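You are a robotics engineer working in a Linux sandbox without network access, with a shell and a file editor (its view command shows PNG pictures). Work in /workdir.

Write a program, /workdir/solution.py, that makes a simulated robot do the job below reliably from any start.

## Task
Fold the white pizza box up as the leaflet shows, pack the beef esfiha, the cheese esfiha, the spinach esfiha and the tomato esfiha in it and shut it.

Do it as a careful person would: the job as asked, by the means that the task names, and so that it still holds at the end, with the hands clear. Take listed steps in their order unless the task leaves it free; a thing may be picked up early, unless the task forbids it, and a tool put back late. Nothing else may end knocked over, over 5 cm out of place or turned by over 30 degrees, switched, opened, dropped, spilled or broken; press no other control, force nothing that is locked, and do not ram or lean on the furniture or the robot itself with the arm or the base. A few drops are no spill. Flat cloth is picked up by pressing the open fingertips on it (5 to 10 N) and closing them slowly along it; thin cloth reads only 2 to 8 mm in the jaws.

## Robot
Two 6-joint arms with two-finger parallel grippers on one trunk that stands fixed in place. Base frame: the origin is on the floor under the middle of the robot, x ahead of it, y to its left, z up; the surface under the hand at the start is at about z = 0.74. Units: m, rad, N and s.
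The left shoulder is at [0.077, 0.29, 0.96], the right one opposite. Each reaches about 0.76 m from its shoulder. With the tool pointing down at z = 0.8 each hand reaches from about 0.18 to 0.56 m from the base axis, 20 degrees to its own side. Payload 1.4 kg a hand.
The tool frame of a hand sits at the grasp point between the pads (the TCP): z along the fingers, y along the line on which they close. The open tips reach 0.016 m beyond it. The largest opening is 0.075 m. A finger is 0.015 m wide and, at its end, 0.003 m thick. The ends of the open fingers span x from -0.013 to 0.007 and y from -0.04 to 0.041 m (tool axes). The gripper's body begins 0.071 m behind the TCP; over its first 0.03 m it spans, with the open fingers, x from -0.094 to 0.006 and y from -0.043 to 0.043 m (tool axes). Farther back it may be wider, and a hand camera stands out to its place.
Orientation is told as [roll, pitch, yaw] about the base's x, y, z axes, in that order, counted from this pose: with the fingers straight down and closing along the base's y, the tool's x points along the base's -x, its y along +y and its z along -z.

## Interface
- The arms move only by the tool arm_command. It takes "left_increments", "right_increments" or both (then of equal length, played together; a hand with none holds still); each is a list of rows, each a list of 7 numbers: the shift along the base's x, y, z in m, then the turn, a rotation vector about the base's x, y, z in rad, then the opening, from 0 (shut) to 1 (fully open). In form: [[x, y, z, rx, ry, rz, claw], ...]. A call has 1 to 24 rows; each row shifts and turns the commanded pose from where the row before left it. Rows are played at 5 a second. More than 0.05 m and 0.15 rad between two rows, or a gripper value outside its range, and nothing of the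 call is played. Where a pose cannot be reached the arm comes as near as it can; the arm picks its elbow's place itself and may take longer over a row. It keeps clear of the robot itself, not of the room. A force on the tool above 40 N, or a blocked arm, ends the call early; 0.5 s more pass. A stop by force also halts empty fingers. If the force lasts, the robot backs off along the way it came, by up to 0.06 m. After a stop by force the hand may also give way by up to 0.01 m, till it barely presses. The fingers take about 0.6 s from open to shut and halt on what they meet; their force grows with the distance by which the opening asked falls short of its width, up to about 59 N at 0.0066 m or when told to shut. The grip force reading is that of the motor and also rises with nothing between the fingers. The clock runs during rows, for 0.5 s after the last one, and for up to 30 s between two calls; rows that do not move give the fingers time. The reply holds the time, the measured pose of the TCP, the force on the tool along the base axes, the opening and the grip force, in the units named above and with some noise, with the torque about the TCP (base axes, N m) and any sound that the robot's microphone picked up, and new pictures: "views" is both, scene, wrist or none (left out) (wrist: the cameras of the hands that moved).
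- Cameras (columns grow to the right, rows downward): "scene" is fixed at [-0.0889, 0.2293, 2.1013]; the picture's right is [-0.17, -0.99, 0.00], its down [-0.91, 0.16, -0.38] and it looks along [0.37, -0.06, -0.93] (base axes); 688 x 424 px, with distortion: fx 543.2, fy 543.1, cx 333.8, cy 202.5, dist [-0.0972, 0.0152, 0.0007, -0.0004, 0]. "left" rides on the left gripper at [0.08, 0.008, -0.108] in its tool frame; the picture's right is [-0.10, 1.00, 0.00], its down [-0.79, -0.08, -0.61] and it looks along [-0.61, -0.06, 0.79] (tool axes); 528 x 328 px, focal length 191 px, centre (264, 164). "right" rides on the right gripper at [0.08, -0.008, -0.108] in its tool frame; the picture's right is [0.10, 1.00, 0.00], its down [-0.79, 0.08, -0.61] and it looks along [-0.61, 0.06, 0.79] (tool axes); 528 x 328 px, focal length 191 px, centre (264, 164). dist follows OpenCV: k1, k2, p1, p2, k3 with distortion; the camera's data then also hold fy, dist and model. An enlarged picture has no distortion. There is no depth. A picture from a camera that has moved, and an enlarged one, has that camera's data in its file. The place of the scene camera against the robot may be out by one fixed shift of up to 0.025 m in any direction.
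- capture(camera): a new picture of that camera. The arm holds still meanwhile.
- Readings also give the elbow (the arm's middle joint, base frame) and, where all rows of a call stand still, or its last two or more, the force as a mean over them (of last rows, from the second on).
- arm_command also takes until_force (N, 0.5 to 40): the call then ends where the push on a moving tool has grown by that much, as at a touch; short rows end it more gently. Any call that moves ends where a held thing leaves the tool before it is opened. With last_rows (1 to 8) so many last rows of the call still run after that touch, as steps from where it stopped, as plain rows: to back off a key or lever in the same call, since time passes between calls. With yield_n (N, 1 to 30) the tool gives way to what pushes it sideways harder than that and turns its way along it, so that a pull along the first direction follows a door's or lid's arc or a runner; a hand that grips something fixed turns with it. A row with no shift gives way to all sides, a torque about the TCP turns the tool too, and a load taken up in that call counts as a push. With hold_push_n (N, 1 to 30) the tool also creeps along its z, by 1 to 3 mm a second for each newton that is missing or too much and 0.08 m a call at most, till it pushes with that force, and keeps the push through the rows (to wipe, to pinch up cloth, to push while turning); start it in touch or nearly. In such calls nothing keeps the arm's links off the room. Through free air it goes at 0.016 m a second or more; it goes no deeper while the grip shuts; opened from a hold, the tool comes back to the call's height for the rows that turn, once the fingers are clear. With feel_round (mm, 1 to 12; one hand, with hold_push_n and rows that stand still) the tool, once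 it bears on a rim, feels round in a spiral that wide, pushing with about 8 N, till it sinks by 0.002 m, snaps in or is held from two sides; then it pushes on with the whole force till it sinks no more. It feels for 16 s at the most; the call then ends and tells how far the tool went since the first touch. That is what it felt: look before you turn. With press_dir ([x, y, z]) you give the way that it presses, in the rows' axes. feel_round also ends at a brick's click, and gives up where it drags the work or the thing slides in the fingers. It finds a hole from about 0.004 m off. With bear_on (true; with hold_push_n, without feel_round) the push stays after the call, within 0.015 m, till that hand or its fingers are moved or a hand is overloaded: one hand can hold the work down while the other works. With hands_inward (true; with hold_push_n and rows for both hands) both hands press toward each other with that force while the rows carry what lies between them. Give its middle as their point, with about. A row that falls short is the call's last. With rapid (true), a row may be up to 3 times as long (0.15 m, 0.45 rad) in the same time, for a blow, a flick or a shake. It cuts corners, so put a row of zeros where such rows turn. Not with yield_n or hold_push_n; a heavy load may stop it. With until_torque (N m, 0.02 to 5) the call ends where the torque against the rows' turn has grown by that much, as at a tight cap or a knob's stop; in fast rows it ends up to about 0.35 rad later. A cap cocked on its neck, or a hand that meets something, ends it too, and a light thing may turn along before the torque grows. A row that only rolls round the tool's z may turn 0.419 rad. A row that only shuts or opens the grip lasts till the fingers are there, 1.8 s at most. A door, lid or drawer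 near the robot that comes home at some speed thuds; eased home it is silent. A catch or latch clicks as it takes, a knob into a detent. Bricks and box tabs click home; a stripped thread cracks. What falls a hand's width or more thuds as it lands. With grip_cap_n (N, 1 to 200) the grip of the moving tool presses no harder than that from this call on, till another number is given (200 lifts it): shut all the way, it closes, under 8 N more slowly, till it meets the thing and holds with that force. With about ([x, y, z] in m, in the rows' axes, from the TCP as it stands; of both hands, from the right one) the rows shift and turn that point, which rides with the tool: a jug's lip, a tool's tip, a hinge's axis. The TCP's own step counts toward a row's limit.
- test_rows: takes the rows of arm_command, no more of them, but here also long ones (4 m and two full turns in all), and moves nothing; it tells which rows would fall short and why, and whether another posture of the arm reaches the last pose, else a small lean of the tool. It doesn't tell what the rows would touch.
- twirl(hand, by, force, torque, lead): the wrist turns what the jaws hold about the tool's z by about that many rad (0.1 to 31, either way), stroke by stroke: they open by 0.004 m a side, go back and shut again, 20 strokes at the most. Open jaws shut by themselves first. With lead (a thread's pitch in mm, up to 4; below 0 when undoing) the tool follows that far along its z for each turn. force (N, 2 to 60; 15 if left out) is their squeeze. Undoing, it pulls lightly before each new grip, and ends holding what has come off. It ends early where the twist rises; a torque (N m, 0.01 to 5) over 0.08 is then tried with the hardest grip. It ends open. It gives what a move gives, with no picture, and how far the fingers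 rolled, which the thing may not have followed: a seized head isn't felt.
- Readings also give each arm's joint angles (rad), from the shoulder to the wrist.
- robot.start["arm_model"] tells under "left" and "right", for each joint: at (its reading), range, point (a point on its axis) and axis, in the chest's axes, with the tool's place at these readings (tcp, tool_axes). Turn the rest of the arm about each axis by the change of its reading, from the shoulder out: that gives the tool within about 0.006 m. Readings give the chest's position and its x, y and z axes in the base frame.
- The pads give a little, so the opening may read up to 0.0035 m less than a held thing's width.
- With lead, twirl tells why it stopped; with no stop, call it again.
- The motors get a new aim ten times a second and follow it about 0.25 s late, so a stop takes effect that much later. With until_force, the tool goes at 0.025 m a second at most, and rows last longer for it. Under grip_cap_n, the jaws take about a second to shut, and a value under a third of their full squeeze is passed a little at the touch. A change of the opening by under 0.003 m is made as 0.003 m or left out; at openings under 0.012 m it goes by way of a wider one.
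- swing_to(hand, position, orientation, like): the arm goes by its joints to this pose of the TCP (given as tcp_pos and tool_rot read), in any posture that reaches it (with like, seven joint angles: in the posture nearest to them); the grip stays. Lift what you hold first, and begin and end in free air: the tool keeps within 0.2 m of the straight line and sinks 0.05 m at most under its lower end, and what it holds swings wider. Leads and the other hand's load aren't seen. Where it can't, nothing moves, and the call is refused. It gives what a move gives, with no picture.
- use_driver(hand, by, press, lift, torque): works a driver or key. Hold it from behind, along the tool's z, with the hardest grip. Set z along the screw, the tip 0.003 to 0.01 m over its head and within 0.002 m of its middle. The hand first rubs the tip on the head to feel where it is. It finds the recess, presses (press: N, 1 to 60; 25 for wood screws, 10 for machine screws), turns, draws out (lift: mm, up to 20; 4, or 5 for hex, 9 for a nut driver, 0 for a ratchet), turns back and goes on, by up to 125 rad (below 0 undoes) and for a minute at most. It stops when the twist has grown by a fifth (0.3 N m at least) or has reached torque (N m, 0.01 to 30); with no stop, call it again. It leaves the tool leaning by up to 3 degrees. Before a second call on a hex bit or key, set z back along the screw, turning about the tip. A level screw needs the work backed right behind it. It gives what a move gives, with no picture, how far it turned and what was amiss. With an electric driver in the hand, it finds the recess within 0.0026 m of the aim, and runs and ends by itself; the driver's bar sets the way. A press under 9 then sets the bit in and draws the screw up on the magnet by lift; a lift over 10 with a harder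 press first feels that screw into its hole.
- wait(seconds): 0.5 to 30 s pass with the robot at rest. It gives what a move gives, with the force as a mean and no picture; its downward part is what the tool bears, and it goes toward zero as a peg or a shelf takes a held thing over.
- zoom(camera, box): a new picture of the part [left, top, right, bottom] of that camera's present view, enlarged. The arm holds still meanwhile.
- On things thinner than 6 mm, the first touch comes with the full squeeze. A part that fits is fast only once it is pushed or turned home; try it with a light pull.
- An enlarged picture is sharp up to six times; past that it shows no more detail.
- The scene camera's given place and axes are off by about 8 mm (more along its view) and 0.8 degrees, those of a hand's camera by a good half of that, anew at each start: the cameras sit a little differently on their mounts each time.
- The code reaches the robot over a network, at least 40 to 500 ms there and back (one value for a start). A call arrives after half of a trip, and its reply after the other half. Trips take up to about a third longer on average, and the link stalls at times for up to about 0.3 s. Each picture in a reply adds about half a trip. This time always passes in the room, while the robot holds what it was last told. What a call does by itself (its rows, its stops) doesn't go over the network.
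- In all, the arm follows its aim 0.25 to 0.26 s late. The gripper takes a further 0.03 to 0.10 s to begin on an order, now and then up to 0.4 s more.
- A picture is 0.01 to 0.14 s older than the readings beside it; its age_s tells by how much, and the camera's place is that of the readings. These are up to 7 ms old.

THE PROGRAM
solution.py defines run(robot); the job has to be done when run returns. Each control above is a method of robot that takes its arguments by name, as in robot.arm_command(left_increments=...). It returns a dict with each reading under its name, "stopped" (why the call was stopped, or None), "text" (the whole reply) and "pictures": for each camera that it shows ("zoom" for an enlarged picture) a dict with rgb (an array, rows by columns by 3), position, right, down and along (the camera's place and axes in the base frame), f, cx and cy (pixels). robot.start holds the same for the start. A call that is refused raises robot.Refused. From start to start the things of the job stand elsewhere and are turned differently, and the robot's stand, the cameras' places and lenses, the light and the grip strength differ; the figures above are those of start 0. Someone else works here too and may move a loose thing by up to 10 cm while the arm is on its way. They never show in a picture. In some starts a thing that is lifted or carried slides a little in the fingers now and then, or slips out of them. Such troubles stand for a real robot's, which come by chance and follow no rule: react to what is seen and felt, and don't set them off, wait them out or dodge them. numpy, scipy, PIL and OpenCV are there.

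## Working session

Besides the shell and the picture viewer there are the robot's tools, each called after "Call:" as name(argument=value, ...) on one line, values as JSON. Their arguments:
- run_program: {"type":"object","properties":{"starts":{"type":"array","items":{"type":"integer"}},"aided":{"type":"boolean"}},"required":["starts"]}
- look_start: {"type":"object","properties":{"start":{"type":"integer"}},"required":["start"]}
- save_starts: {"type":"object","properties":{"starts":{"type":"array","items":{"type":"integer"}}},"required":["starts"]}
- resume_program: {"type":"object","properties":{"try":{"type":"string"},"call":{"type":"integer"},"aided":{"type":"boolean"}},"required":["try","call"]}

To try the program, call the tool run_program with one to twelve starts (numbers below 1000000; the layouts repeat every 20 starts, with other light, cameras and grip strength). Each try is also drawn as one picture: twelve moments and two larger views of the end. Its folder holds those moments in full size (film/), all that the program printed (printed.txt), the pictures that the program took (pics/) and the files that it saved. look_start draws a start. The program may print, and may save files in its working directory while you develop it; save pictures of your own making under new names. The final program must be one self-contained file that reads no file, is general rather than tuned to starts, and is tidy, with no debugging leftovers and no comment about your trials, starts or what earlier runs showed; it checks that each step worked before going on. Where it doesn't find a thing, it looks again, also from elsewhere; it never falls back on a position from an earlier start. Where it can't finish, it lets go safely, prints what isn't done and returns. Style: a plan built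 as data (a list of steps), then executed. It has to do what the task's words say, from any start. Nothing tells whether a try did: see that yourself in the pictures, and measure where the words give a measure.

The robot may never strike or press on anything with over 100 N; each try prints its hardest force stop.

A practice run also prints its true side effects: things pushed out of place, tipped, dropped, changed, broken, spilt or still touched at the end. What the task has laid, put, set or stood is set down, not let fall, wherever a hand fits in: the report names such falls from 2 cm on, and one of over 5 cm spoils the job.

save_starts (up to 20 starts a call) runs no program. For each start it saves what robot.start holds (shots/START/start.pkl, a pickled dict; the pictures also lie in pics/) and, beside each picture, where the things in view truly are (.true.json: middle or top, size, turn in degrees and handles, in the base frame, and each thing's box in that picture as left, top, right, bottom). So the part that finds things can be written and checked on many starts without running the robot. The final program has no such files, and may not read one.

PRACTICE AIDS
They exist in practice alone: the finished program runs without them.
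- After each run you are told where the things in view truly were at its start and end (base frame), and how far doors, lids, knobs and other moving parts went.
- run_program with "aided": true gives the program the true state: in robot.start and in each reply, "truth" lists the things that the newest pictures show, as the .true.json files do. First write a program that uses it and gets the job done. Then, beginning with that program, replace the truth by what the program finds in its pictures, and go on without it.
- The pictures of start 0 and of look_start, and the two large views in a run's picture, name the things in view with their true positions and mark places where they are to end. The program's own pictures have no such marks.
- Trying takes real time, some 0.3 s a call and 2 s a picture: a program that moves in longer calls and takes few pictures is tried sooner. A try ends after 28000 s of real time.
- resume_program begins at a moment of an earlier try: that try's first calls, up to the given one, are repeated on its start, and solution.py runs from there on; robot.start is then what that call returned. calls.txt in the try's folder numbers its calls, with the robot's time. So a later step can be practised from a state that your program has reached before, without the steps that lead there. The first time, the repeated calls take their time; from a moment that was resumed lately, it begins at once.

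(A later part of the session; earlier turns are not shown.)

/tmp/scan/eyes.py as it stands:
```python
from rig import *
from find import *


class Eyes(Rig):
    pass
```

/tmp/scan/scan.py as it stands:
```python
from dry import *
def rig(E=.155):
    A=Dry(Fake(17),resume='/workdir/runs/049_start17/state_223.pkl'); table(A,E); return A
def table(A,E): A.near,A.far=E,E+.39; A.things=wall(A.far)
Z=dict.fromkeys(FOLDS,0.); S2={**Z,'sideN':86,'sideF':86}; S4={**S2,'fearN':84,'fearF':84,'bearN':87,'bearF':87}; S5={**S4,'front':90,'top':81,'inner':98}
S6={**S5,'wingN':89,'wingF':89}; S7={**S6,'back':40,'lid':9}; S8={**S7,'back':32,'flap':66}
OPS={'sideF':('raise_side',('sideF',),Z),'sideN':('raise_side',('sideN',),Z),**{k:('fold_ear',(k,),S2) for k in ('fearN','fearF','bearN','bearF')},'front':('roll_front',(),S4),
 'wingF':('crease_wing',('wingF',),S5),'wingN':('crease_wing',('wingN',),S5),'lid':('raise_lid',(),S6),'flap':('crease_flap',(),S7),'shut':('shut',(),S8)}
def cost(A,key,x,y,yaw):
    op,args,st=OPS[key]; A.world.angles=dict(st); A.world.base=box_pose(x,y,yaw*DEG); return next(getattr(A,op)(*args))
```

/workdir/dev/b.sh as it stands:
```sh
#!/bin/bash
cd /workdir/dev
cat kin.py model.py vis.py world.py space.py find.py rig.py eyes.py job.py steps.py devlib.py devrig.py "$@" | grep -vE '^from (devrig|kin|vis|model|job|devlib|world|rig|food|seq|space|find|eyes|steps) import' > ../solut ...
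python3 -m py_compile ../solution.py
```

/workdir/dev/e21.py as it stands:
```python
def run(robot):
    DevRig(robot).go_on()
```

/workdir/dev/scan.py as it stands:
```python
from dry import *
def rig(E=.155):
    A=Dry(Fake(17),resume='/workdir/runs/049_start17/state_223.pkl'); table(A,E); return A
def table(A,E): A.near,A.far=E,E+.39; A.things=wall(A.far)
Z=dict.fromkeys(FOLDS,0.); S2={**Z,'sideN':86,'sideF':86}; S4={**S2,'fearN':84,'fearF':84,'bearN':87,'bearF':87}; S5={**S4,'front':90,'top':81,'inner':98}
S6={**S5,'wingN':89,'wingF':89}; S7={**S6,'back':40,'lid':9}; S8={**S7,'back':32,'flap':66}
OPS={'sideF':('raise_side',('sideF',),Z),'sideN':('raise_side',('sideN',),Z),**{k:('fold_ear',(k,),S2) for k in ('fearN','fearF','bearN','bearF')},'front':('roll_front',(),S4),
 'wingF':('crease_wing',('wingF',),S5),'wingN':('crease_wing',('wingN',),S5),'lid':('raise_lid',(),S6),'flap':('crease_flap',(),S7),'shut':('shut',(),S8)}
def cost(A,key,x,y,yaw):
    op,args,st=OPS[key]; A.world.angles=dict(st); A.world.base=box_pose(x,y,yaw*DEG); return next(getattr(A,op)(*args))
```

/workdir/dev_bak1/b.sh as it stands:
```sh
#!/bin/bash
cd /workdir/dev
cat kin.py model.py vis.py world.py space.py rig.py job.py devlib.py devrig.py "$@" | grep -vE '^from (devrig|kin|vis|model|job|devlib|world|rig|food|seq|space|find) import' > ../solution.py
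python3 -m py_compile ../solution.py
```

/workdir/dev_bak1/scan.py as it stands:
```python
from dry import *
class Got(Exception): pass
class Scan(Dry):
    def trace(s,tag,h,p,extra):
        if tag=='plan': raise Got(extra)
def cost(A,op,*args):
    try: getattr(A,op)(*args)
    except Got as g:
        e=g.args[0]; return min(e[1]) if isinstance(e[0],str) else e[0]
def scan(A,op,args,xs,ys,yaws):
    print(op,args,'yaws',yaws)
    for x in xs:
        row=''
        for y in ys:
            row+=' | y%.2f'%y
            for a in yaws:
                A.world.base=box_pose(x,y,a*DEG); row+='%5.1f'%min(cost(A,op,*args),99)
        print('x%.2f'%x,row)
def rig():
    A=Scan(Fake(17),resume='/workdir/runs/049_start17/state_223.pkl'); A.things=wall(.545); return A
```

```bash
cd /workdir/dev; cat steps.py eyes.py devrig.py
```

```text
from job import *

# words: what the step is called. action, part: the method that does it. ends: where it leaves the folds, in degrees.
# slack: how far short of that they may stay. home: where the box best stands for it (x, y, yaw).
Step = namedtuple('Step', 'words action part ends slack home')
WALLS, LID = (.37, .13, -3), (.365, .1, 0)
# Stages follow each other; the steps of one stage may go in any order.
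PLAN = [
    [Step(f'raise the {words} side wall', 'raise_side', (name,), {name: 86}, 13, WALLS) for words, name in (('far', 'sideF'), ('near', 'sideN'))],
    [Step(f'fold in the {words} ear', 'fold_ear', (name,), {name: 90}, 8, WALLS)
     for words, name in (('far front', 'fearF'), ('far back', 'bearF'), ('near front', 'fearN'), ('near back', 'bearN'))],
    [Step('roll the front wall over the ears', 'roll_front', (), dict(front=90, top=81, inner=98), 15, WALLS)],
    [Step(f'fold in the {words} wing', 'crease_wing', (name,), {name: 89}, 11, LID) for words, name in (('far', 'wingF'), ('near', 'wingN'))],
    [Step('raise the back wall and the lid', 'raise_lid', (), dict(back=40, lid=9), 15, LID)],
    [Step('fold in the flap', 'crease_flap', (), dict(flap=68), 12, LID)],
    *([Step(f'pack the {name} esfiha', 'pack', (name,), {}, 0, LID)] for name in FILLINGS),
    [Step('shut the lid', 'shut', (), dict(back=88, lid=93, flap=86), 8, LID)],
]
EASY, MOST_TRIES = 1.7, 4


class Worker(Job):
    """Takes the steps of the plan: makes room for each, does it, and looks whether it is done."""

    def done(self, step, tries):
        if step.action == 'pack':
            return self.packed(*step.part)
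        return all(self.world.angles[name] > angle - step.slack - 3 * max(tries - 1, 0) for name, angle in step.ends.items())

    def cost(self, step, base):
        """How hard a step is with the box at this place."""
        here, self.world.base = self.world.base, base
        cost = next(getattr(self, step.action)(*step.part))
        self.world.base = here
        return cost

    def room(self, places):
        """How much room the card has at these places: to the stands, the robot, the table's edge and the tray."""
        card = card_cloud(np.eye(4), self.world.angles)[::17]
        pts = apply(places, card)
        x, high = pts[..., 0], card[:, 2] > .025
        room = [self.far - .008 - x.max(-1), x[..., high].min(-1, initial=1) - .18, np.minimum(x.mean(-1), places[..., 0, 3]) - self.near - .05]
        if self.tray is not None:
            room.append((np.abs(apply(inv(self.tray), pts[..., ~high, :])[..., :2]) - TRAY).max(-1).min(-1) - .015)
        return np.min(room, 0)

    def make_room(self, step, cost):
        """Slides the box to a place where a step is easier, if there is one."""
        W = self.world
        g = grid(np.arange(.29, .54, .01), np.arange(.02, .3, .015), np.arange(-21, 22, 7))
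        places = box_pose(g[:, 0], g[:, 1], g[:, 2] * DEG)
        g = (g - step.home) / (.03, .06, 12)
        odds = np.where(self.room(places) > 0, (g ** 2).sum(1), np.inf)
        best, least = (cost - .4, None), min(self.room(W.base), 0) - .003
        for _ in range(14):
            i = odds.argmin()
            if best[0] < EASY - .4 or odds[i] == np.inf:
                break
            odds += 3 * np.exp(-((g - g[i]) ** 2).sum(1) * 2)
            odds[i] = np.inf
            if self.room(W.base @ self.way_to(places[i])).min() > least:
                cost = self.cost(step, places[i])
                self.trace('place', None, None, (np.round(g[i] * (30, 60, 12) + vec(1000, 1000, 1) * step.home), round(cost, 1)))
                if cost < best[0]:
                    best = min(best, (cost + max(next(self.slide(places[i])) - 1.5, 0), places[i]), key=lambda place: place[0])
        if best[1] is not None:
            self.do(self.slide(best[1]))
            self.survey()

    def do(self, action):
        if next(action) > HOPELESS / 2:
            raise Trouble('the hands cannot get at it')
        next(action, None)

    def back_off(self):
        """Lets go of what the hands hold, setting it down first, and draws them back along their fingers."""
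        for h in sorted(HANDS, key=lambda h: h in self.holding):
            self.holding.pop(h, None)
            T, grip = self.tool(h), min(max(self.grip[h], self.last[h + '_opening'] + .012, .025), WIDE)
            with suppress(Trouble):
                self.play({h: [(T, None, NONE)] * 2 + [(T, grip, NONE)] * 4})
            with suppress(Trouble):
                self.play({h: [(moved(T @ pose(p=-UP * .035), UP * .015), None, NONE)]}, grip_cap_n=200)

    def attempt(self, step, cost):
        W = self.world
        before = dict(W.angles)
        try:
            if cost > EASY and self.standing():
                self.make_room(step, cost)
            self.do(getattr(self, step.action)(*step.part))
            W.doubt(**{name: (angle, 7) for name, angle in step.ends.items()})
        except Trouble as trouble:
            print(f'While trying to {step.words}: {trouble}.')
            self.back_off()
            W.doubt(.01, 3, **{name: (None, 10) for name in step.ends})
        self.survey([{k: before[k] + (a - before[k]) * share for k, a in step.ends.items()} for share in (0, .25, .5, .75, 1, 1.25) if step.ends])

    def prepare(self):
        self.find_blank()
        self.learn_arm('left')
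        self.find_table()
        self.learn_arm('right')
        self.find_tray()

    def take(self, stage):
        tries = {step.words: 0 for step in stage}
        while todo := [step for step in stage if not self.done(step, tries[step.words])]:
            costs = []
            while len(costs) < len(todo) and min(costs, default=np.inf) > EASY:
                costs.append(self.cost(todo[len(costs)], self.world.base))
            step = todo[np.argmin(costs)]
            tries[step.words] += 1
            if tries[step.words] > MOST_TRIES:
                raise Trouble(f'{MOST_TRIES} tries to {step.words} have failed')
            self.attempt(step, min(costs))
from rig import *


class Eyes(Rig):
    """Finds things with the hands' cameras."""

    def look_from(self, h, at, distance, yaw):
        """A view with the fingers pointing at a place from this far, as nearly from above as the arm can."""
        heading, g = self.heading(h, at), grid((-25, 0, 25), (0, 8, 16, 24, 32, 40), (-40, 0, 40), (1, .8, 1.25))
        T = placed(down(yaw + g[:, 0], g[:, 1], heading + g[:, 2]), np.outer(distance * g[:, 3], UP), at)
        S = self.stance(h, T, WIDE)
        cost = ((g - (0, 0, 0, 1)) ** 2 / vec(60, 30, 90, .4) ** 2).sum(1) + squeeze(S.own, .02) + squeeze(S.gap_to_things(self.cloud(), tips=-1, most=.02), .02)
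        self.travel(**{other(h): (PARK[other(h)], None), h: (T[cost.argmin()], WIDE)})
        return self.picture(h)

    def locate(self, view, places, guesses=()):
        """Fits the box where it is believed to be, failing that at other places, then with other guesses at its folds."""
        W = self.world
        best = W.fit([view], 2)
        if best.share < .72:
            _, pts, along, free = rim_points(W.base, W.angles, view.prior[:3, 3])
            view.T, before = view.prior, W.P.copy()
            starts = best_places(view, places, apply(inv(W.base), pts), along @ W.base[:3, :3], free, .016, 5)
            W.doubt(.015, 4)
            elsewhere = max((W.fit([view], 1, T) for T in starts), key=lambda fit: fit.score)
            if elsewhere.score > best.score + 6:
                best = elsewhere
            else:
                W.P = before
        for guess in guesses:
            fit = W.fit([view], 0, best.base, {**best.angles, **guess})
            if fit.score > best.score + 2:
                best = fit
        self.trace('locate', None, None, (round(best.share, 2), round(best.score)))
        if best.share > .5 and best.score > 10:
            W.accept(best)
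            return True
        return False

    def nearby(self):
        """Poses to which someone may have moved the box."""
        shifts = grid(*[np.arange(-.12, .121, .012)] * 2, np.arange(-32, 33, 4))
        return self.world.base @ pose(spin(UP, shifts[:, 2]), shifts * (1, 1, 0))

    def find_blank(self):
        W = self.world
        places = box_pose(*grid(np.arange(.15, .7, .015), np.arange(-.15, .45, .015), np.radians(np.arange(-48, 49, 4))).T)
        W.doubt(.05, 10)
        found = any(self.locate(W.view(h, self.last['pictures'][h]), places) for h in HANDS)
        for y, tilt in ((.3, 0), (.15, 25), (.35, 25)):
            if not found:
                self.travel(right=(PARK['right'], WIDE), left=(pose(down(0, tilt), (.3, y, 1.02)), WIDE))
                found = self.locate(self.picture('left'), places)
        if not found:
            raise Trouble('no pizza box is to be seen')
        self.far = card_cloud(W.base, W.angles)[:, 0].max() + .02

    def learn_arm(self, h):
        """Looks at the flat blank in several postures, and at the fingertips, to learn where the hand truly is."""
        W, side = self.world, np.sign(self.world.chain[h].points[0][1])
        for v, distance, roll in ((.07, .15, 0), (0, .09, 65), (.04, .04, 20), (0, .1, -60), (.09, .1, -20)):
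            at = apply(W.base, vec(0, v * side, 0))
            self.locate(self.look_from(h, at, distance, self.heading(h, at) + roll * side), self.nearby())
            if distance < .05:
                self.trace('tips', None, None, W.see_tips(h, self.call('zoom', camera=h, box=[170, 110, 358, 227])['pictures']['zoom']))

    def find_table(self):
        """Finds the table's near edge and the foot of the leaflets' stands."""
        W, views = self.world, []
        for v, yaw in ((.12, -80), (.05, 80), (.25, -70), (.15, 0)):
            views.append(self.look_from('left', apply(W.base, vec(0, v, 0)), .2, yaw))
            self.locate(views[-1], self.nearby())
            limits = table_limits(views, card_cloud(W.base, W.angles))
            if limits and len(views) > 1:
                self.near, self.far = limits
                return self.trace('table', None, None, limits)
        raise Trouble('the free part of the table is not to be made out')

    def food_in(self, view):
        found = find_food(view, self.far)
        self.food.update(found)
        return found

    def look_for_food(self, *names):
        """Looks at these esfihas where they were last seen, and then all over the table and into the box."""
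        W, missing = self.world, set(names)
        middle = (max(self.near, .2) + self.far) / 2
        last = [self.food[name] for name in names if name in self.food]
        looks = [('right', np.mean(last, 0), .2 if len(names) > 1 else .13, 80)] if last else []
        looks += [('right', vec(middle, y, TABLE), .22, yaw) for y, yaw in ((-.2, 80), (-.08, 80), (-.28, 60), (-.15, 0))] + [('left', W.base[:3, 3], .2, 0)]
        for h, at, distance, yaw in looks:
            view = self.look_from(h, at, distance, yaw)
            missing -= set(self.food_in(view))
            if not missing:
                return view
        raise Trouble('no ' + ' or '.join(sorted(missing)) + ' esfiha is to be seen')

    def find_tray(self):
        for _ in range(2):
            view = self.look_for_food(*FILLINGS)
        self.tray = find_tray(view, np.array(list(self.food.values())))
        self.trace('food', None, None, None)

    def survey(self, guesses=()):
        """Sees from above where the box stands and how it is folded."""
        W = self.world
        W.doubt(.004, 1.2)
        for h, distance, yaw in (('left', .2, 0), ('left', .17, -60), ('right', .17, 60), ('left', .24, 50)):
            view = self.look_from(h, card_cloud(W.base, W.angles).mean(0) * (1, 1, 0) + UP * TABLE, distance, yaw)
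            if self.locate(view, self.nearby(), guesses):
                return self.food_in(view)
        raise Trouble('the box is not to be seen')

    def see(self, h):
        """Checks from close by that the box is where it was, and sets the hand right against it."""
        W = self.world
        W.doubt(.001, .2)
        fit = W.fit([self.picture(h)], 1)
        self.trace('see', None, None, (round(fit.share, 2), round(fit.score)))
        if fit.share < .4:
            raise Trouble('the box is not where it was')
        W.accept(fit)
from devlib import *
from steps import *
import pickle, os, time
np.set_printoptions(linewidth=200, suppress=True, precision=1, legacy='1.25')
class DevRig(Worker):
    mute=('prise','felt','in','rise','roll','down','carry','tuck','home','twisted','over','see','locate','tips','place')
    cheat=False
    def __init__(self, robot, resume=None):
        self.log=[]; self.n=0; self.known={}; self.out=open('trace.txt','w')
        if resume:
            d=pickle.load(open(resume,'rb'))
            class Fake: start=d['start']
            Job.__init__(self,Fake); self.robot=robot; self.start=d['start']
            for k,v in d['world'].items(): setattr(self.world,k,v)
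            for k,v in d['rig'].items():
                if k not in('mute','things'): setattr(self,k,v)
            if 'left_tcp_pos' in robot.start: self.last=robot.start; self.world.note(robot.start)
        else:
            Job.__init__(self,robot); self.start=robot.start
        self.reply=robot.start; self.t0=time.time()
    def p(self,*a,quiet=False):
        print(*a,file=self.out,flush=True)
        if not quiet: print(*a)
    def mark(self,name):
        w={k:v for k,v in vars(self.world).items() if k not in('chain',)}
        r={k:v for k,v in vars(self).items() if k not in('robot','world','log','start','out','reply','last','t0')}
        pickle.dump(dict(start=self.start,world=w,rig=r),open(f'state_{self.n}.pkl','wb')); self.p(f'== {name} @{self.n} {time.time()-self.t0:.0f}s')
    def call(self,name,**kw):
        W=self.world
        before=dict(x=W.x.copy(),P=W.P.astype('f4'),base=W.base.copy(),angles=dict(W.angles),seen_at=dict(W.seen_at)) if name in('capture','zoom') else None
        r=Job.call(self,name,**kw); self.n+=1
        self.log.append((self.n,name,{k:v for k,v in kw.items() if 'incr' not in k},{k:v for k,v in r.items() if k!='pictures'},before,r.get('pictures'),{h:a.copy() for h,a in self.aim.items()}))
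        self.reply=r
        if r.get('stopped'): self.p('STOP',self.n,r['stopped'][:90])
        for line in r['text'].split('\n'):
            if any(w in line.lower() for w in('sound','click','thud','heard','out of reach')): self.p('HEARD',self.n,line.replace('hand out of reach, approached as far as the arm can','')[:100],quiet='reach' in line)
        for k,x in things(r).items():
            if 'esfiha' in k or k=='white pizza box':
                c=vec(*x['centre']); d=c-self.known.get(k,c); self.known[k]=c
                if np.linalg.norm(d)>.012: self.p('MOVED',self.n,k[:11],np.round(d*1000),quiet=self.carrying is not None)
        return r
    def tip(self,h,point=TIP):
        return apply(inv(self.world.base)@self.tool(h),point)*1000+[0,0,1.5]
    def angs(self):
        old=getattr(self,'_angs',{}); new=true_angles(self.reply); ch={k:a for k,a in new.items() if abs(a-old.get(k,0))>1}
        self._angs={**old,**ch}; return ' '.join('%s=%d'%(k,round(a)) for k,a in ch.items())
    def off(self):
        B=true_box(self.reply); W=self.world
        return '' if B is None else np.r_[(W.base-B)[:2,3]*1000,np.degrees(rotvec(W.base[:3,:3]@B[:3,:3].T)[2])]
    def trace(self,tag,h,point,extra):
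        q=tag in self.mute
        if tag=='food': extra=' '.join('%s%s'%(k[0],np.round((p-self.known.get(k+' esfiha',p))[:2]*1000)) for k,p in self.food.items())
        if tag=='table': extra='%.3f %.3f'%extra
        if h is None: self.p(self.n,tag,extra,self.off() if tag in('see','locate') else '',quiet=q); return
        self.p(self.n,tag,h[0],self.tip(h,point),'F',np.round(self.world.base[:3,:3].T@self.last[h+'_force']),extra,self.angs(),self.off(),quiet=q)
    def survey(self,*a):
        r=Worker.survey(self,*a); W=self.world
        old=getattr(self,'_told',{}); T=true_angles(self.reply) or W.angles
        self.p(self.n,'box',np.round(np.r_[W.base[:2,3]*1000,np.degrees(rotvec(W.base[:3,:3])[2])]),self.off(),' '.join('%s=%d(%+d)'%(k,round(a),round(W.angles[k]-a)) for k,a in T.items() if abs(a-old.get(k,0))>2 or abs(W.angles[k]-a)>6)); self._told={**old,**T}
        if self.cheat: sync(self)
        return r
    def attempt(self,step,cost):
        self.mark(f'{step.words} {cost:.1f}'); Worker.attempt(self,step,cost)
    def go_on(self,first=None,last=99):
        try:
            if first is None: self.prepare()
            for stage in PLAN[first or 0:last]: self.take(stage)
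            self.mark('end')
        except Trouble as e: self.p('GAVE UP',e)
        finally: self.save()
    def save(self):
        pickle.dump(self.log,open('log.pkl','wb'))
def sync(A):
    B=true_box(A.reply)
    if B is not None: A.world.base=B
    A.world.angles.update(true_angles(A.reply))
def resumed(robot,run,n):
    import glob
    A=DevRig(robot,resume=glob.glob(f'/workdir/runs/{run:03d}_*/state_{n}.pkl')[0]); A.angs(); return A
```

```bash
cd /tmp/scan; cat go.py; head -5 near.txt; awk '{print}' near.txt | cut -c1-150 | sed -n '1,70p'
```

```text
from scan import *
import sys
E=float(sys.argv[1]); A=rig(E); xs=eval(sys.argv[2])
for k in OPS:
    ys=(.04,.10,.16,.22) if k in('wingF','wingN','lid','flap','shut') else (.08,.16,.24)
    print(k,' y',ys,'yaw -15 0 15')
    for x in xs:
        print(' %.2f'%x,' |'.join(''.join('%5.1f'%min(cost(A,k,x,y,a),30) for a in (-15,0,15)) for y in ys).replace('30.0','   -'),flush=True)
sideF  y (0.08, 0.16, 0.24) yaw -15 0 15
 0.28   0.7  0.6  0.6 |  0.6  0.5  0.5 |  0.5  0.5  0.4
 0.31   0.7  0.4  0.4 |  0.7  0.4  0.3 |  0.6  0.4  0.3
 0.34   0.6  0.7  0.8 |  0.7  0.7  0.4 |  1.1  0.7  0.4
 0.37   8.4 18.4  1.9 |  1.6 18.7  0.9 |  1.4 20.9  0.9
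sideF  y (0.08, 0.16, 0.24) yaw -15 0 15
 0.28   0.7  0.6  0.6 |  0.6  0.5  0.5 |  0.5  0.5  0.4
 0.31   0.7  0.4  0.4 |  0.7  0.4  0.3 |  0.6  0.4  0.3
 0.34   0.6  0.7  0.8 |  0.7  0.7  0.4 |  1.1  0.7  0.4
 0.37   8.4 18.4  1.9 |  1.6 18.7  0.9 |  1.4 20.9  0.9
 0.40     -    - 25.4 | 26.9    - 27.6 | 22.1    - 27.0
sideN  y (0.08, 0.16, 0.24) yaw -15 0 15
 0.28     -    -    - |    -    -    - |    -    -    -
 0.31  17.5    - 26.9 | 17.3    - 24.5 | 17.2    - 28.6
 0.34   0.8  3.0  5.1 |  0.7  2.4  2.0 |  0.6  2.2  1.7
 0.37   0.9  1.3  1.7 |  0.7  0.9  1.4 |  0.6  0.8  1.5
 0.40   0.8  1.1  1.2 |  0.7  0.9  1.3 |  0.6  0.9  1.6
fearN  y (0.08, 0.16, 0.24) yaw -15 0 15
 0.28     -    -  2.6 |    -    -  4.3 |    -    -  3.5
 0.31     -  1.2  0.3 |    -  8.0  1.0 |    -  4.8  0.7
 0.34  19.4  0.8  0.3 | 16.2  0.5  0.6 | 13.9  0.5  0.6
 0.37   1.9  0.5  0.2 |  1.5  0.4  0.6 |  1.0  0.4  0.8
 0.40   0.6  0.5  0.2 |  0.5  0.6  0.6 |  0.5  0.5  0.9
fearF  y (0.08, 0.16, 0.24) yaw -15 0 15
 0.28   1.8  0.8  0.4 |  1.9  0.8  2.0 |  5.1  2.2  1.9
 0.31   1.5  0.5  0.5 |  1.7  1.1  2.4 |  2.3  2.2  1.8
 0.34   1.0  0.5  1.0 |  1.6  1.9  2.6 |  2.2  1.5  2.1
 0.37   0.8  1.5 24.1 |  2.1  2.8    - |  1.9  2.5    -
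 0.40   1.5 13.5    - |  2.6    -    - |  2.0    -    -
bearN  y (0.08, 0.16, 0.24) yaw -15 0 15
 0.28   3.3    -    - |  3.3    -    - |  3.4    -    -
 0.31   0.4  1.7    - |  0.4  1.6    - |  0.4  1.4    -
 0.34   0.4  0.5  8.2 |  0.4  0.5  8.2 |  0.4  0.5  9.6
 0.37   0.4  0.4  0.9 |  0.4  0.4  1.0 |  0.4  0.4  1.0
 0.40   0.7  0.7  0.5 |  0.7  0.7  0.5 |  0.7  0.7  0.5
bearF  y (0.08, 0.16, 0.24) yaw -15 0 15
 0.28   1.3  1.2  1.6 |  1.4  1.2  1.6 |  1.9  1.4  1.7
 0.31   1.5  1.2  1.3 |  1.5  1.2  1.3 |  1.8  1.4  1.3
 0.34   2.3  1.4  1.3 |  2.3  1.4  1.3 |  2.4  1.4  1.3
 0.37     -  1.8  1.2 |    -  1.8  1.3 |    -  1.8  1.3
 0.40     -    -  1.9 |    -    -  2.2 |    -    -  2.1
front  y (0.08, 0.16, 0.24) yaw -15 0 15
 0.28   2.1  0.2  0.1 |  4.7  0.2  0.1 |  7.7  0.4  0.2
 0.31   0.2  0.2  0.1 |  0.3  0.2  0.1 |  0.4  0.3  0.4
 0.34   0.2  0.2  0.1 |  0.2  0.2  0.1 |  0.8  0.5  0.3
 0.37   0.2  0.1  0.3 |  0.2  0.2  0.2 |  0.5  0.8  2.8
 0.40   0.2  0.1  1.3 |  0.2  0.2  0.8 |  0.8 15.1 24.9
wingF  y (0.04, 0.1, 0.16, 0.22) yaw -15 0 15
 0.28   0.7  0.6  1.3 |  0.7  0.5  1.3 |  1.7  0.7  1.9 | 15.3  4.8  5.5
 0.31   1.9  0.4  0.6 |  2.2  0.4  0.6 |  4.5  1.0  1.1 |    - 14.6  4.6
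 0.34  21.5  0.6  0.4 | 23.0  0.6  0.5 |    -  1.7  0.8 |    -    -  4.4
 0.37     - 10.4  0.4 |    - 10.8  0.4 |    - 12.1  0.7 |    -    - 11.5
 0.40     -    -  0.4 |    -    -  0.5 |    -    -  0.7 |    -    - 29.6
wingN  y (0.04, 0.1, 0.16, 0.22) yaw -15 0 15
 0.28   0.7    -    - |  0.8    -    - |  2.5    -    - | 16.8    -    -
 0.31   0.7 26.3    - |  0.7 26.3    - |  2.5 27.9    - |    - 16.0    -
 0.34   0.7  0.9    - |  0.8  1.0    - |  2.8  3.3    - |    - 24.2    -
 0.37   0.8  1.0 18.5 |  1.2  1.5 23.1 |  3.4  3.4 24.5 |    -    - 24.0
 0.40   1.0  1.2  2.4 |  1.7  1.4  2.8 |  5.6  3.0  2.2 |    -    - 12.7
lid  y (0.04, 0.1, 0.16, 0.22) yaw -15 0 15
 0.28   1.0  1.2 22.6 |  0.9  1.1 25.5 |  9.3  1.0  0.9 |    -  8.3  0.5
 0.31   0.6  1.0  1.7 |  0.9  0.9  8.1 | 12.2  0.8  0.7 |    -  8.2  0.5
 0.34   0.7  1.0  1.0 |  0.8  0.9  9.5 | 17.1  0.9  0.7 |    -  8.1  0.5
 0.37   1.6  1.0  0.8 |  2.0  0.9  0.8 |    -  1.0  0.7 |    -  9.0  0.5
 0.40     -  0.9  0.8 |    -  0.9  0.7 |    -  1.0  0.6 |    - 11.7  0.5
flap  y (0.04, 0.1, 0.16, 0.22) yaw -15 0 15
 0.28   0.2  0.7  2.3 |  0.4  1.1 20.0 |  2.3 11.8 20.0 |  5.0 10.0 15.6
 0.31   0.3  0.1  0.7 |  0.4  0.2  1.2 |  1.1  1.8  2.6 |  3.5  2.3 11.9
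 0.34   0.4  0.1  0.8 |  0.4  0.1  0.1 |  0.8  0.4  0.2 |  1.4  1.1  7.4
 0.37   0.4  0.1  0.1 |  0.4  0.1  0.1 |  0.8  0.4  0.1 |  1.1  0.9  1.8
 0.40   0.4  0.1  0.1 |  0.4  0.1  0.1 |  0.8  0.4  0.1 |  1.1  0.9  0.5
shut  y (0.04, 0.1, 0.16, 0.22) yaw -15 0 15
 0.28   0.5  0.1  0.9 |  6.7  1.0  1.0 | 28.9 19.8  4.5 |    -    - 29.6
 0.31   0.6  0.1  0.3 |  1.3  0.7  0.4 |    -  7.2  4.7 |    -    - 26.4
 0.34   0.8  0.1  0.1 |  1.6  0.4  0.2 |    -  1.1  0.8 |    - 23.8 11.6
```

```bash
pkill -f go.py; cd /tmp/scan; cat far.txt | cut -c1-100; cd /workdir/dev; ./b.sh e21.py; wc ../solution.py
```

```text
sideF  y (0.08, 0.16, 0.24) yaw -15 0 15
 0.36   0.3  0.3  0.6 |  0.3  0.3  0.3 |  0.4  0.3  0.3
 0.39   0.6  0.4  0.6 |  0.4  0.4  0.3 |  0.4  0.4  0.3
 0.42   1.5  0.5  0.5 |  0.6  0.5  0.3 |  0.6  0.4  0.4
 0.45     -  1.3  0.6 | 19.4  0.5  0.5 |  0.8  0.5  0.5
 0.48     -    -  0.7 |    - 18.9  0.6 | 21.1 19.2  0.7
 0.51     -    - 26.4 |    -    - 17.5 |    -    - 19.9
sideN  y (0.08, 0.16, 0.24) yaw -15 0 15
 0.36   3.4  3.1  2.1 |  5.7  3.9  2.2 |  4.9  5.6  3.1
 0.39   1.2  1.2  1.6 |  1.5  1.3  1.6 |  4.7  4.3  1.6
 0.42   1.2  1.2  1.3 |  1.4  1.3  1.1 |  4.6  4.0  4.0
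 0.45   1.0    -  1.8 |  0.9    -  1.6 |  1.1    -  9.7
 0.48   0.9  1.4  1.6 |  0.8  1.2  1.5 |  0.9  1.2  2.1
 0.51   0.9  1.3  1.6 |  0.9  1.2  1.5 |  1.0  1.4  2.3
fearN  y (0.08, 0.16, 0.24) yaw -15 0 15
 0.36   1.6  0.7  0.3 |  1.0  0.4  0.7 |  1.0  0.5  0.6
 0.39   0.6  0.5  0.2 |  0.6  0.5  0.6 |  0.6  0.5  0.7
 0.42   0.4  0.6  0.2 |  0.5  0.5  0.5 |  0.4  0.5  0.8
 0.45   0.4  0.5  0.2 |  0.4  0.5  0.8 |  0.4  0.6  0.8
 0.48   0.4  0.6  0.4 |  0.4  0.5  0.8 |  0.4  0.6  0.8
 0.51   0.4  0.7  0.4 |  0.5  0.6  0.6 |  0.5  0.6  0.8
fearF  y (0.08, 0.16, 0.24) yaw -15 0 15
 0.36   0.8  0.4  1.2 |  1.9  1.8  1.9 |  2.2  1.4  1.7
 0.39   0.0  1.2  2.7 |  1.5  1.8  3.6 |  1.3  1.3  1.7
 0.42   1.1  8.5 22.8 |  2.4 19.5 22.3 |  1.2  1.6  3.3
 0.45  15.4    -    - | 24.4    -    - |  1.4 10.6    -
 0.48     -    -    - |    -    -    - |  1.8    -    -
 0.51     -    -    - |    -    -    - | 27.0    -    -
bearN  y (0.08, 0.16, 0.24) yaw -15 0 15
 0.36   0.5  0.5  0.9 |  0.5  0.5  1.0 |  0.5  0.4  1.0
 0.39   0.4  0.4  0.5 |  0.4  0.4  0.5 |  0.4  0.4  0.5
 0.42   0.4  0.4  0.5 |  0.4  0.4  0.5 |  0.4  0.4  0.6
 0.45   0.7  0.4  0.5 |  0.7  0.4  0.4 |  0.4  0.4  0.5
 0.48   0.7  0.7  0.5 |  0.7  0.7  0.5 |  0.7  0.8  0.5
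 0.51   0.8  0.7  0.9 |  0.7  0.8  0.8 |  0.8  0.8  0.9
bearF  y (0.08, 0.16, 0.24) yaw -15 0 15
 0.36   1.2  1.3  1.2 |  1.4  1.2  1.3 |  1.5  1.4  1.3
 0.39   1.4  1.3  1.2 |  1.4  1.2  1.3 |  1.5  1.4  1.3
 0.42   1.5  1.3  1.2 |  1.8  1.2  1.3 |  1.8  1.4  1.3
 0.45   1.9  1.4  1.3 |  1.9  1.4  1.3 | 10.8  1.7  1.3
 0.48  28.5  2.2  1.3 | 29.8  1.8  1.3 |    -  1.9  1.5
 0.51     -  4.2  3.1 |    -  6.6  1.7 |    - 26.5  2.0
front  y (0.08, 0.16, 0.24) yaw -15 0 15
 0.36   0.2  0.1  0.1 |  0.3  0.2  0.1 |  0.5  0.5  0.8
 0.39   0.2  0.1  0.1 |  0.2  0.2  0.1 |  0.6  8.2 16.9
 0.42   0.2  0.1  0.1 |  0.3  0.2  0.4 |  2.1 22.9    -
 0.45   0.2  0.1  0.1 |  0.5  0.4  1.0 | 18.2 29.6    -
 0.48   0.2  0.1  0.6 |  0.9  1.3    - |    -    -    -
 0.51   0.3  0.3    - |  9.3 29.7    - |    -    -    -
wingF  y (0.04, 0.1, 0.16, 0.22) yaw -15 0 15
 0.36   0.5  0.4  0.5 |  0.9  0.5  0.5 |  2.9  2.2  0.7 |    -    - 16.8
 0.39   0.7  0.4  0.4 |  1.3  0.6  0.5 |  7.0  2.7  0.7 |    -    - 23.2
 0.42   2.5  0.4  0.4 |  4.2  0.7  0.5 |    -  4.1  1.1 |    -    -    -
 0.45     -  0.6  0.4 | 27.5  0.9  0.5 |    - 23.8  1.6 |    -    -    -
 0.48     -  4.8  0.5 |    -  8.8  0.7 |    -    -  4.0 |    -    -    -
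 0.51     -    -  0.5 |    -    -  0.8 |    -    - 25.6 |    -    -    -
wingN  y (0.04, 0.1, 0.16, 0.22) yaw -15 0 15
 0.36     -  6.9    - |    -  5.8    - |    -  6.3    - |    -    -    -
 0.39   0.8  5.1  9.9 |  1.5  5.3 14.6 |  5.2  6.5 20.3 |    -    - 19.2
 0.42   1.2    -  4.8 |  2.0    -  7.1 | 21.1    -  7.8 |    -    - 27.3
 0.45   1.3  1.7  4.8 |  3.1  2.2  5.4 |    -  9.2  7.7 |    -    -    -
 0.48   2.0  1.8    - |  5.2  3.3    - |    -    -    - |    -    -    -
 0.51   2.5  2.0  1.6 | 26.0  4.3  3.1 |    -    -  6.2 |    -    -    -
lid  y (0.04, 0.1, 0.16, 0.22) yaw -15 0 15
 0.36   0.8  1.1    - |  1.0  1.0    - | 22.2  0.9    - |    - 11.6    -
 0.39   0.9  1.0  0.8 |  2.3  0.9  0.8 |    -  0.9  0.6 |    - 10.5  0.5
 0.42   1.0  0.9  0.9 | 24.2  0.8  0.7 |    -  1.0  0.6 |    - 15.0  0.5
 0.45   1.5  0.8  0.7 |    -  0.7  0.5 |    -  0.6  0.4 |    -    -  0.5
 0.48     -  0.7  0.7 |    -  0.7  0.5 |    -  0.9  0.4 |    -    -  0.9
 0.51     -  0.7  0.5 |    -  0.6  0.4 |    - 10.7  0.4 |    -    -  1.0
flap  y (0.04, 0.1, 0.16, 0.22) yaw -15 0 15
 0.36   0.4  0.1  0.1 |  0.4  0.1  0.1 |  0.8  0.4  0.1 |  1.2  0.9  4.3
  1811  13075 100975 ../solution.py
```

```bash
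cd /workdir/dev; cat rig.py space.py
```

```text
from find import *
import re

FLEX = vec(.06, .06, .06, .5, .5, .5) * DEG
PARK = {'left': pose(down(20), [.27, .45, .98]), 'right': pose(down(-20), [.27, -.42, .96])}


class Trouble(Exception):
    pass


class Rig:
    """Moves the hands to true poses and keeps the world model up to date."""

    def __init__(self, robot):
        self.robot, self.last = robot, robot.start
        self.world = World(robot.start)
        self.aim = {h: read_pose(robot.start, h) for h in HANDS}
        self.goal = {h: self.aim[h].copy() for h in HANDS}
        self.grip = dict.fromkeys(HANDS, WIDE)
        self.push = dict.fromkeys(HANDS, vec(0, 0, 0))
        self.near, self.far, self.tray, self.food = 0, 1, None, {}
        self.heard, self.holding, self.carrying = [], {}, None

    def call(self, name, **kw):
        reply = getattr(self.robot, name)(**kw)
        if 'left_tcp_pos' in reply:
            self.last = reply
            self.world.note(reply)
        self.heard += re.findall(r'click', ' '.join(re.findall(r'heard:.*', reply['text'])))
        return reply

    def rebase(self, h):
        self.aim[h], self.goal[h], self.push[h] = self.world.read[h].copy(), self.world.tool(h), vec(0, 0, 0)

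    def command(self, h, T, force):
        ch = self.world.chain[h]
        return ch.forward(np.clip(pressing(self.world, h, ch.solve(T)[0], force), *(ch.range + (.015, -.015)).T))

    def play(self, paths, step=.03, turn=.12, carrying=False, **kw):
        """paths: hand -> list of (true pose, opening or None, force), played together."""
        rows, leg_of = {h: [] for h in paths}, []
        for k, points in enumerate(zip(*paths.values())):
            legs = {}
            for h, (T, grip, force) in zip(paths, points):
                aim, grip = self.command(h, T, vec(*force)), self.grip[h] if grip is None else grip
                legs[h] = aim[:3, 3] - self.aim[h][:3, 3], rotvec(aim[:3, :3] @ self.aim[h][:3, :3].T), self.grip[h], grip
                self.aim[h], self.goal[h], self.grip[h], self.push[h] = aim, T, grip, vec(*force)
            n = int(max(max(np.linalg.norm(s) / step, np.linalg.norm(r) / turn) for s, r, _, _ in legs.values())) + 1
            leg_of += [k] * n
            for h, (s, r, g0, g1) in legs.items():
                rows[h] += [[*(s / n).tolist(), *(r / n).tolist(), float(np.clip((g0 + (g1 - g0) * (i + 1) / n) / WIDE, 0, 1))] for i in range(n)]
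        for i in range(0, len(leg_of), 24):
            reply = self.call('arm_command', **{h + '_increments': r[i:i + 24] for h, r in rows.items()}, **kw)
            short = re.findall(r'(left|right) hand out of reach.*?row (\d+).*?short by ([\d.]+) m', reply['text'])
            if reply['stopped'] or any(float(m) + np.linalg.norm(np.sum(rows[h][i:i + 24][int(k):] + [[0] * 7], 0)[:3]) > .009 for h, k, m in short):
                why = reply['stopped'] or 'a pose is out of reach'
                at = re.search(r'row (\d+)', why)
                at = min(i + (int(at[1]) - 1 if at else 23), len(leg_of) - 1)
                for h in rows:
                    self.rebase(h)
                    self.grip[h] = rows[h][at][6] * WIDE
                if carrying or 'left the tool' not in why:
                    raise Trouble(why)
                return self.play({h: path[leg_of[at]:] for h, path in paths.items()}, step, turn, **kw)

    def go(self, h, T, grip=None, force=NONE, **kw):
        self.play({h: [(T, grip, force)]}, **kw)

    def tool(self, h):
        """The true pose of a tool, with the bending of the links under its load."""
        ch, T = self.world.chain[h], self.world.tool(h)
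        J = ch.jacobian(ch.solve(T)[0], apply(T, TIP))
        bend = -J @ (FLEX * (self.push[h] @ J[:3]))
        return placed(rot(bend[3:]) @ T[:3, :3], TIP, apply(T, TIP) + bend[:3])

    def heading(self, h, at):
        to = at - self.world.chain[h].points[0]
        return np.degrees(np.arctan2(to[1], to[0]))

    def stance(self, h, T=None, grip=None, force=NONE):
        return Stance(self.world, h, self.goal[h] if T is None else T, self.grip[h] if grip is None else grip, force=force)

    def others(self, leave=()):
        """Points on the leaflets' stands, the tray's rim and the esfihas."""
        pts = [grid([self.far + .02], np.arange(-.3, .7, .012), np.arange(TABLE + .008, 1.02, .012))]
        pts += [apply(self.tray, TRAY_RIM)] if self.tray is not None else []
        return np.vstack(pts + [at + FOOD_POINTS for name, at in self.food.items() if name not in leave])

    def cloud(self, *states, leave=()):
        """What stands up from the table: the card as it is and in these other states, and the other things."""
        W = self.world
        pts = np.vstack([card_cloud(W.base, {**W.angles, **state}, leave) for state in ({},) + states] + [self.others(leave)])
        return cKDTree(pts[pts[:, 2] > TABLE + 2 * CARD])

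    def route(self, h, start, T, grip, arm):
        """Poses that lead from start to T (up, over by the joints, down) past the other arm, or None."""
        ch, cloud = self.world.chain[h], self.cloud()
        ends = []
        for end in (start, T):
            home = unit((ch.points[0] - end[:3, 3]) * (1, 1, 0))
            steps = [(0, 0)] + [(up, back) for up in (.03, .065, .11, .17, .25) for back in (0, .3, .7)]
            shifts = np.array([up * (UP + back * home) for up, back in steps])
            S = Stance(self.world, h, moved(end, shifts), grip)
            room = np.minimum(S.own, S.gap_to_arm(arm))
            if end is T and room[0] < -.006:
                return None
            free = room > min(room[0], .003) - .003
            free[0] = S.gap_to_things(cloud, tips=-1)[0] > .02
            ends.append([(S.T[i], S.q[i], np.linalg.norm(shifts[i]) + steps[i][1] * .1, room[i]) for i in np.flatnonzero(free)])
        park = ch.solve(PARK[h])[0]
        ways = [(ca + cb + .3 * len(via), [qa] + via + [qb], min(ra, rb)) for _, qa, ca, ra in ends[0] for _, qb, cb, rb in ends[1] for via in ([], [park])]
        best = np.inf, None
        for cost, stops, room in sorted(ways, key=lambda way: way[0])[:120]:
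            if cost > best[0]:
                break
            q = np.vstack([np.linspace(p, r, int((np.abs(r - p) / (.07, .07, .1, .13, .13, .14)).max()) + 2)[1:] for p, r in zip(stops, stops[1:])])
            S = Stance(self.world, h, None, grip, np.r_[stops[:1], q])
            gap = min(S.body.min(), S.gap_to_arm(arm).min())
            if gap > min(room, .005) - .003:
                things = S.gap_to_things(cloud, tips=-1).min()
                cost += squeeze(max(gap, 0), .02) * .2 + squeeze(things, .02)
                if things > .003 and cost < best[0]:
                    best = cost, list(S.T) + [T]
        return best[1]

    def travel(self, **targets):
        """Takes hands to (pose, opening), one after the other, parking one or both in between where they would meet."""
        parks = [[]] + [[(h, (PARK[h], None)) for h in hands] for hands in (HANDS[:1], HANDS[1:], HANDS, HANDS[::-1])]
        for moves in [park + list(targets.items())[::order] for park in parks for order in (1, -1)[:len(targets)]]:
            at, grips, paths = dict(self.goal), dict(self.grip), []
            for h, (T, grip) in moves:
                grip = grips[h] if grip is None else grip
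                path = self.route(h, at[h], T, max(grips[h], grip), self.stance(other(h), at[other(h)], grips[other(h)]))
                if path is None or self.push[h].any():
                    break
                paths.append({h: [(p, grip if i else None, NONE) for i, p in enumerate(path)]})
                at[h], grips[h] = T, grip
            else:
                for path in paths:
                    self.play(path, step=.049, turn=.149)
                return
        raise Trouble('no clear way for the hands')

    def picture(self, h):
        """A view from a hand at rest. An idle hand's aim is drawn toward its reading, so that the two don't drift apart."""
        self.call('wait', seconds=.5)
        for hand in HANDS:
            read, aim = self.world.read[hand], self.aim[hand]
            off = np.r_[(read - aim)[:3, 3], rotvec(read[:3, :3] @ aim[:3, :3].T)]
            if not self.push[hand].any():
                self.aim[hand] = nudged(aim, off * np.clip(np.linalg.norm(off * (1, 1, 1, .2, .2, .2)) / .008, .2, 1))
        return self.world.view(h, self.call('capture', camera=h)['pictures'][h])

    def in_world(self, T):
        """Poses given in the box's axes (z from the table) as poses in the base frame."""
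        return moved(self.world.base, -UP * CARD / 2) @ T
from world import *

TIP = vec(0, 0, .016)
WIDE = .075
NONE = vec(0, 0, 0)
STIFFNESS = vec(165, 305, 280, 15.5, 14, 10)
# Balls (link, x, y, z, radius in mm) that stand for an upright arm and its hand; those off the middle plane come in pairs.
BALLS = [(1, 0, 0, 0, 56), (1, 0, 0, 90, 42), (1, 0, 0, 180, 42), (2, -1, 0, 270, 71), (2, -51, 0, 351, 42), (2, -55, 0, 448, 35),
         (2, -59, 0, 509, 50), (3, -122, 0, 558, 34), (3, -125, 0, 592, 33), (3, -139, 15, 579, 19), (4, -64, 0, 573, 32), (4, -63, 0, 595, 33),
         (5, -42, 0, -95, 26), (5, -45, 32, -70, 20), (5, -90, 57, -59, 6), (5, 0, 57, -61, 8), (5, -95, 12, -82, 6), (5, 86, 0, -120, 16),
         (5, 41, 0, -114, 8), (6, -53, 23, -51, 7), (6, -20, 6, -30, 12), (6, -1, 3, 0, 10)]
BALLS = np.array([(j, x, s * y, z, r) for j, x, y, z, r in BALLS for s in ((1, -1) if y else (1,))]) / (1, 1000, 1000, 1000, 1000)
LINK, RADIUS = BALLS[:, 0].astype(int), BALLS[:, 4]


def other(h):
    return HANDS[h == 'left']


def hand_points(opening, step=.011):
    """Points on the skin of a hand, in tool coordinates."""
    pts = []
    for part in hand_shapes(opening):
        for a, b, c in part[ConvexHull(part).simplices]:
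            n = int(max(np.linalg.norm(e) for e in (a - b, b - c, c - a)) / step) + 1
            pts += [a + (b - a) * i / n + (c - a) * j / n for i in range(n + 1) for j in range(n + 1 - i)]
    pts = np.array(pts)
    return pts[np.unique(np.round(pts / step), axis=0, return_index=True)[1]]


def _card_points(step=.005):
    pts = {}
    for name, (_, _, _, outline) in PANELS.items():
        lo, hi = outline.min(0) + 1e-4, outline.max(0) - 1e-4
        flat = grid(*[np.linspace(a, b, int((b - a) / step) + 2) for a, b in zip(lo, hi)], [0])
        pts[name] = flat[inside(outline, flat)]
    return pts


CARD_POINTS = _card_points()


def card_cloud(base, angles, leave=()):
    poses = panel_poses(base, angles)
    return np.vstack([apply(poses[k], pts) for k, pts in CARD_POINTS.items() if k not in leave])


def pressing(world, h, q, force):
    """The joint angles to ask for so that the soft arm truly stands at q and there presses with its fingertips."""
    ch, told = world.chain[h], world.command_for(h, q)
    if force.any():
        told += (ch.jacobian(q, apply(ch.forward(q), TIP))[..., :3, :] * force[..., None]).sum(-2) / STIFFNESS
    return told


class Stance:
    """An arm at some true tool poses (or true joint angles): how much room it has there, in m."""

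    def __init__(self, world, h, T=None, opening=0., q=None, force=NONE):
        ch = world.chain[h]
        q, spare = ch.solve(T) if q is None else (q, np.inf)
        told = pressing(world, h, q, force)
        self.q, self.T, self.opening = q, ch.forward(q), opening
        limits = .1 * np.minimum(told - ch.range[:, 0], ch.range[:, 1] - told).min(-1)
        self.reach = np.minimum(np.minimum(spare, ch.solve(ch.forward(told))[1]), limits)
        F = ch.frames(np.stack([q, told]))
        links = [f @ inv(upright) @ pose(p=ch.stack[1]) for f, upright in zip(F, ch.upright[:5])] + [F[5] @ ch.tool] * 2
        balls = BALLS[:, 1:4] + np.outer((LINK == 6) * np.sign(BALLS[:, 2]), (0, opening / 2, 0))
        self.balls = np.concatenate([apply(link, balls[LINK == j]) for j, link in enumerate(links)], -2)
        wrist, r = self.balls[..., LINK > 2, :], RADIUS[LINK > 2]
        platform = np.linalg.norm(wrist - np.clip(wrist, *PLATFORM[:2]), axis=-1) - PLATFORM[2]
        shoulder = np.linalg.norm(wrist[..., None, :] - self.balls[..., None, :2, :], axis=-1) - RADIUS[:2]
        pedestal = np.linalg.norm(wrist - np.clip(wrist, ch.points[0] * (1, 1, 0) + UP * .87, ch.points[0] * (1, 1, 0) + UP), axis=-1) - .048
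        self.body = (np.minimum(np.minimum(platform, pedestal), shoulder.min(-1)) - r).min((0, -1)) - .004
        self.own = np.minimum(self.reach, self.body)

    def part(self, which):
        some = copy(self)
        some.T, some.balls = self.T[which], self.balls[:, which]
        return some

    def gap_to_arm(self, arm):
        """The least gap to the other arm, over all of that arm's poses."""
        gaps = []
        for mine, theirs in zip(self.balls, arm.balls):
            b = theirs.reshape(-1, 3)
            d = np.sqrt(np.maximum(dot(mine, mine)[..., None] + dot(b, b) - 2 * mine @ b.T, 0))
            gaps.append(((d - np.resize(RADIUS, len(b))).min(-1) - RADIUS).min(-1))
        return np.minimum(*gaps) - .005

    def gap_to_things(self, cloud, tips=.025, most=.03):
        """The least gap to a cloud of points and, but for the fingertips, to the table."""
        skin = hand_skin(round(self.opening, 3))
        pts = apply(self.T, skin)
        gap = (pts[..., skin[:, 2] < TIP[2] - tips, 2] - TABLE - CARD).min(-1, initial=most)
        arm, r = self.balls[0][..., (LINK > 1) & (LINK < 5), :], RADIUS[(LINK > 1) & (LINK < 5)]
        gap = np.minimum(gap, (arm[..., 2] - r - TABLE).min(-1))
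        if cloud.n:
            gap = np.minimum(gap, cloud.query(pts, distance_upper_bound=most)[0].min(-1) - .003)
            gap = np.minimum(gap, (cloud.query(arm, distance_upper_bound=.1)[0] - r).min(-1))
        return np.minimum(gap, most)


hand_skin = lru_cache(None)(hand_points)


def squeeze(gap, wanted):
    """A cost that rises as a gap falls under what is wanted, steeply once it is gone."""
    return np.maximum(1 - gap / wanted, 0) ** 2 + np.maximum(-gap, 0) * 1000
```

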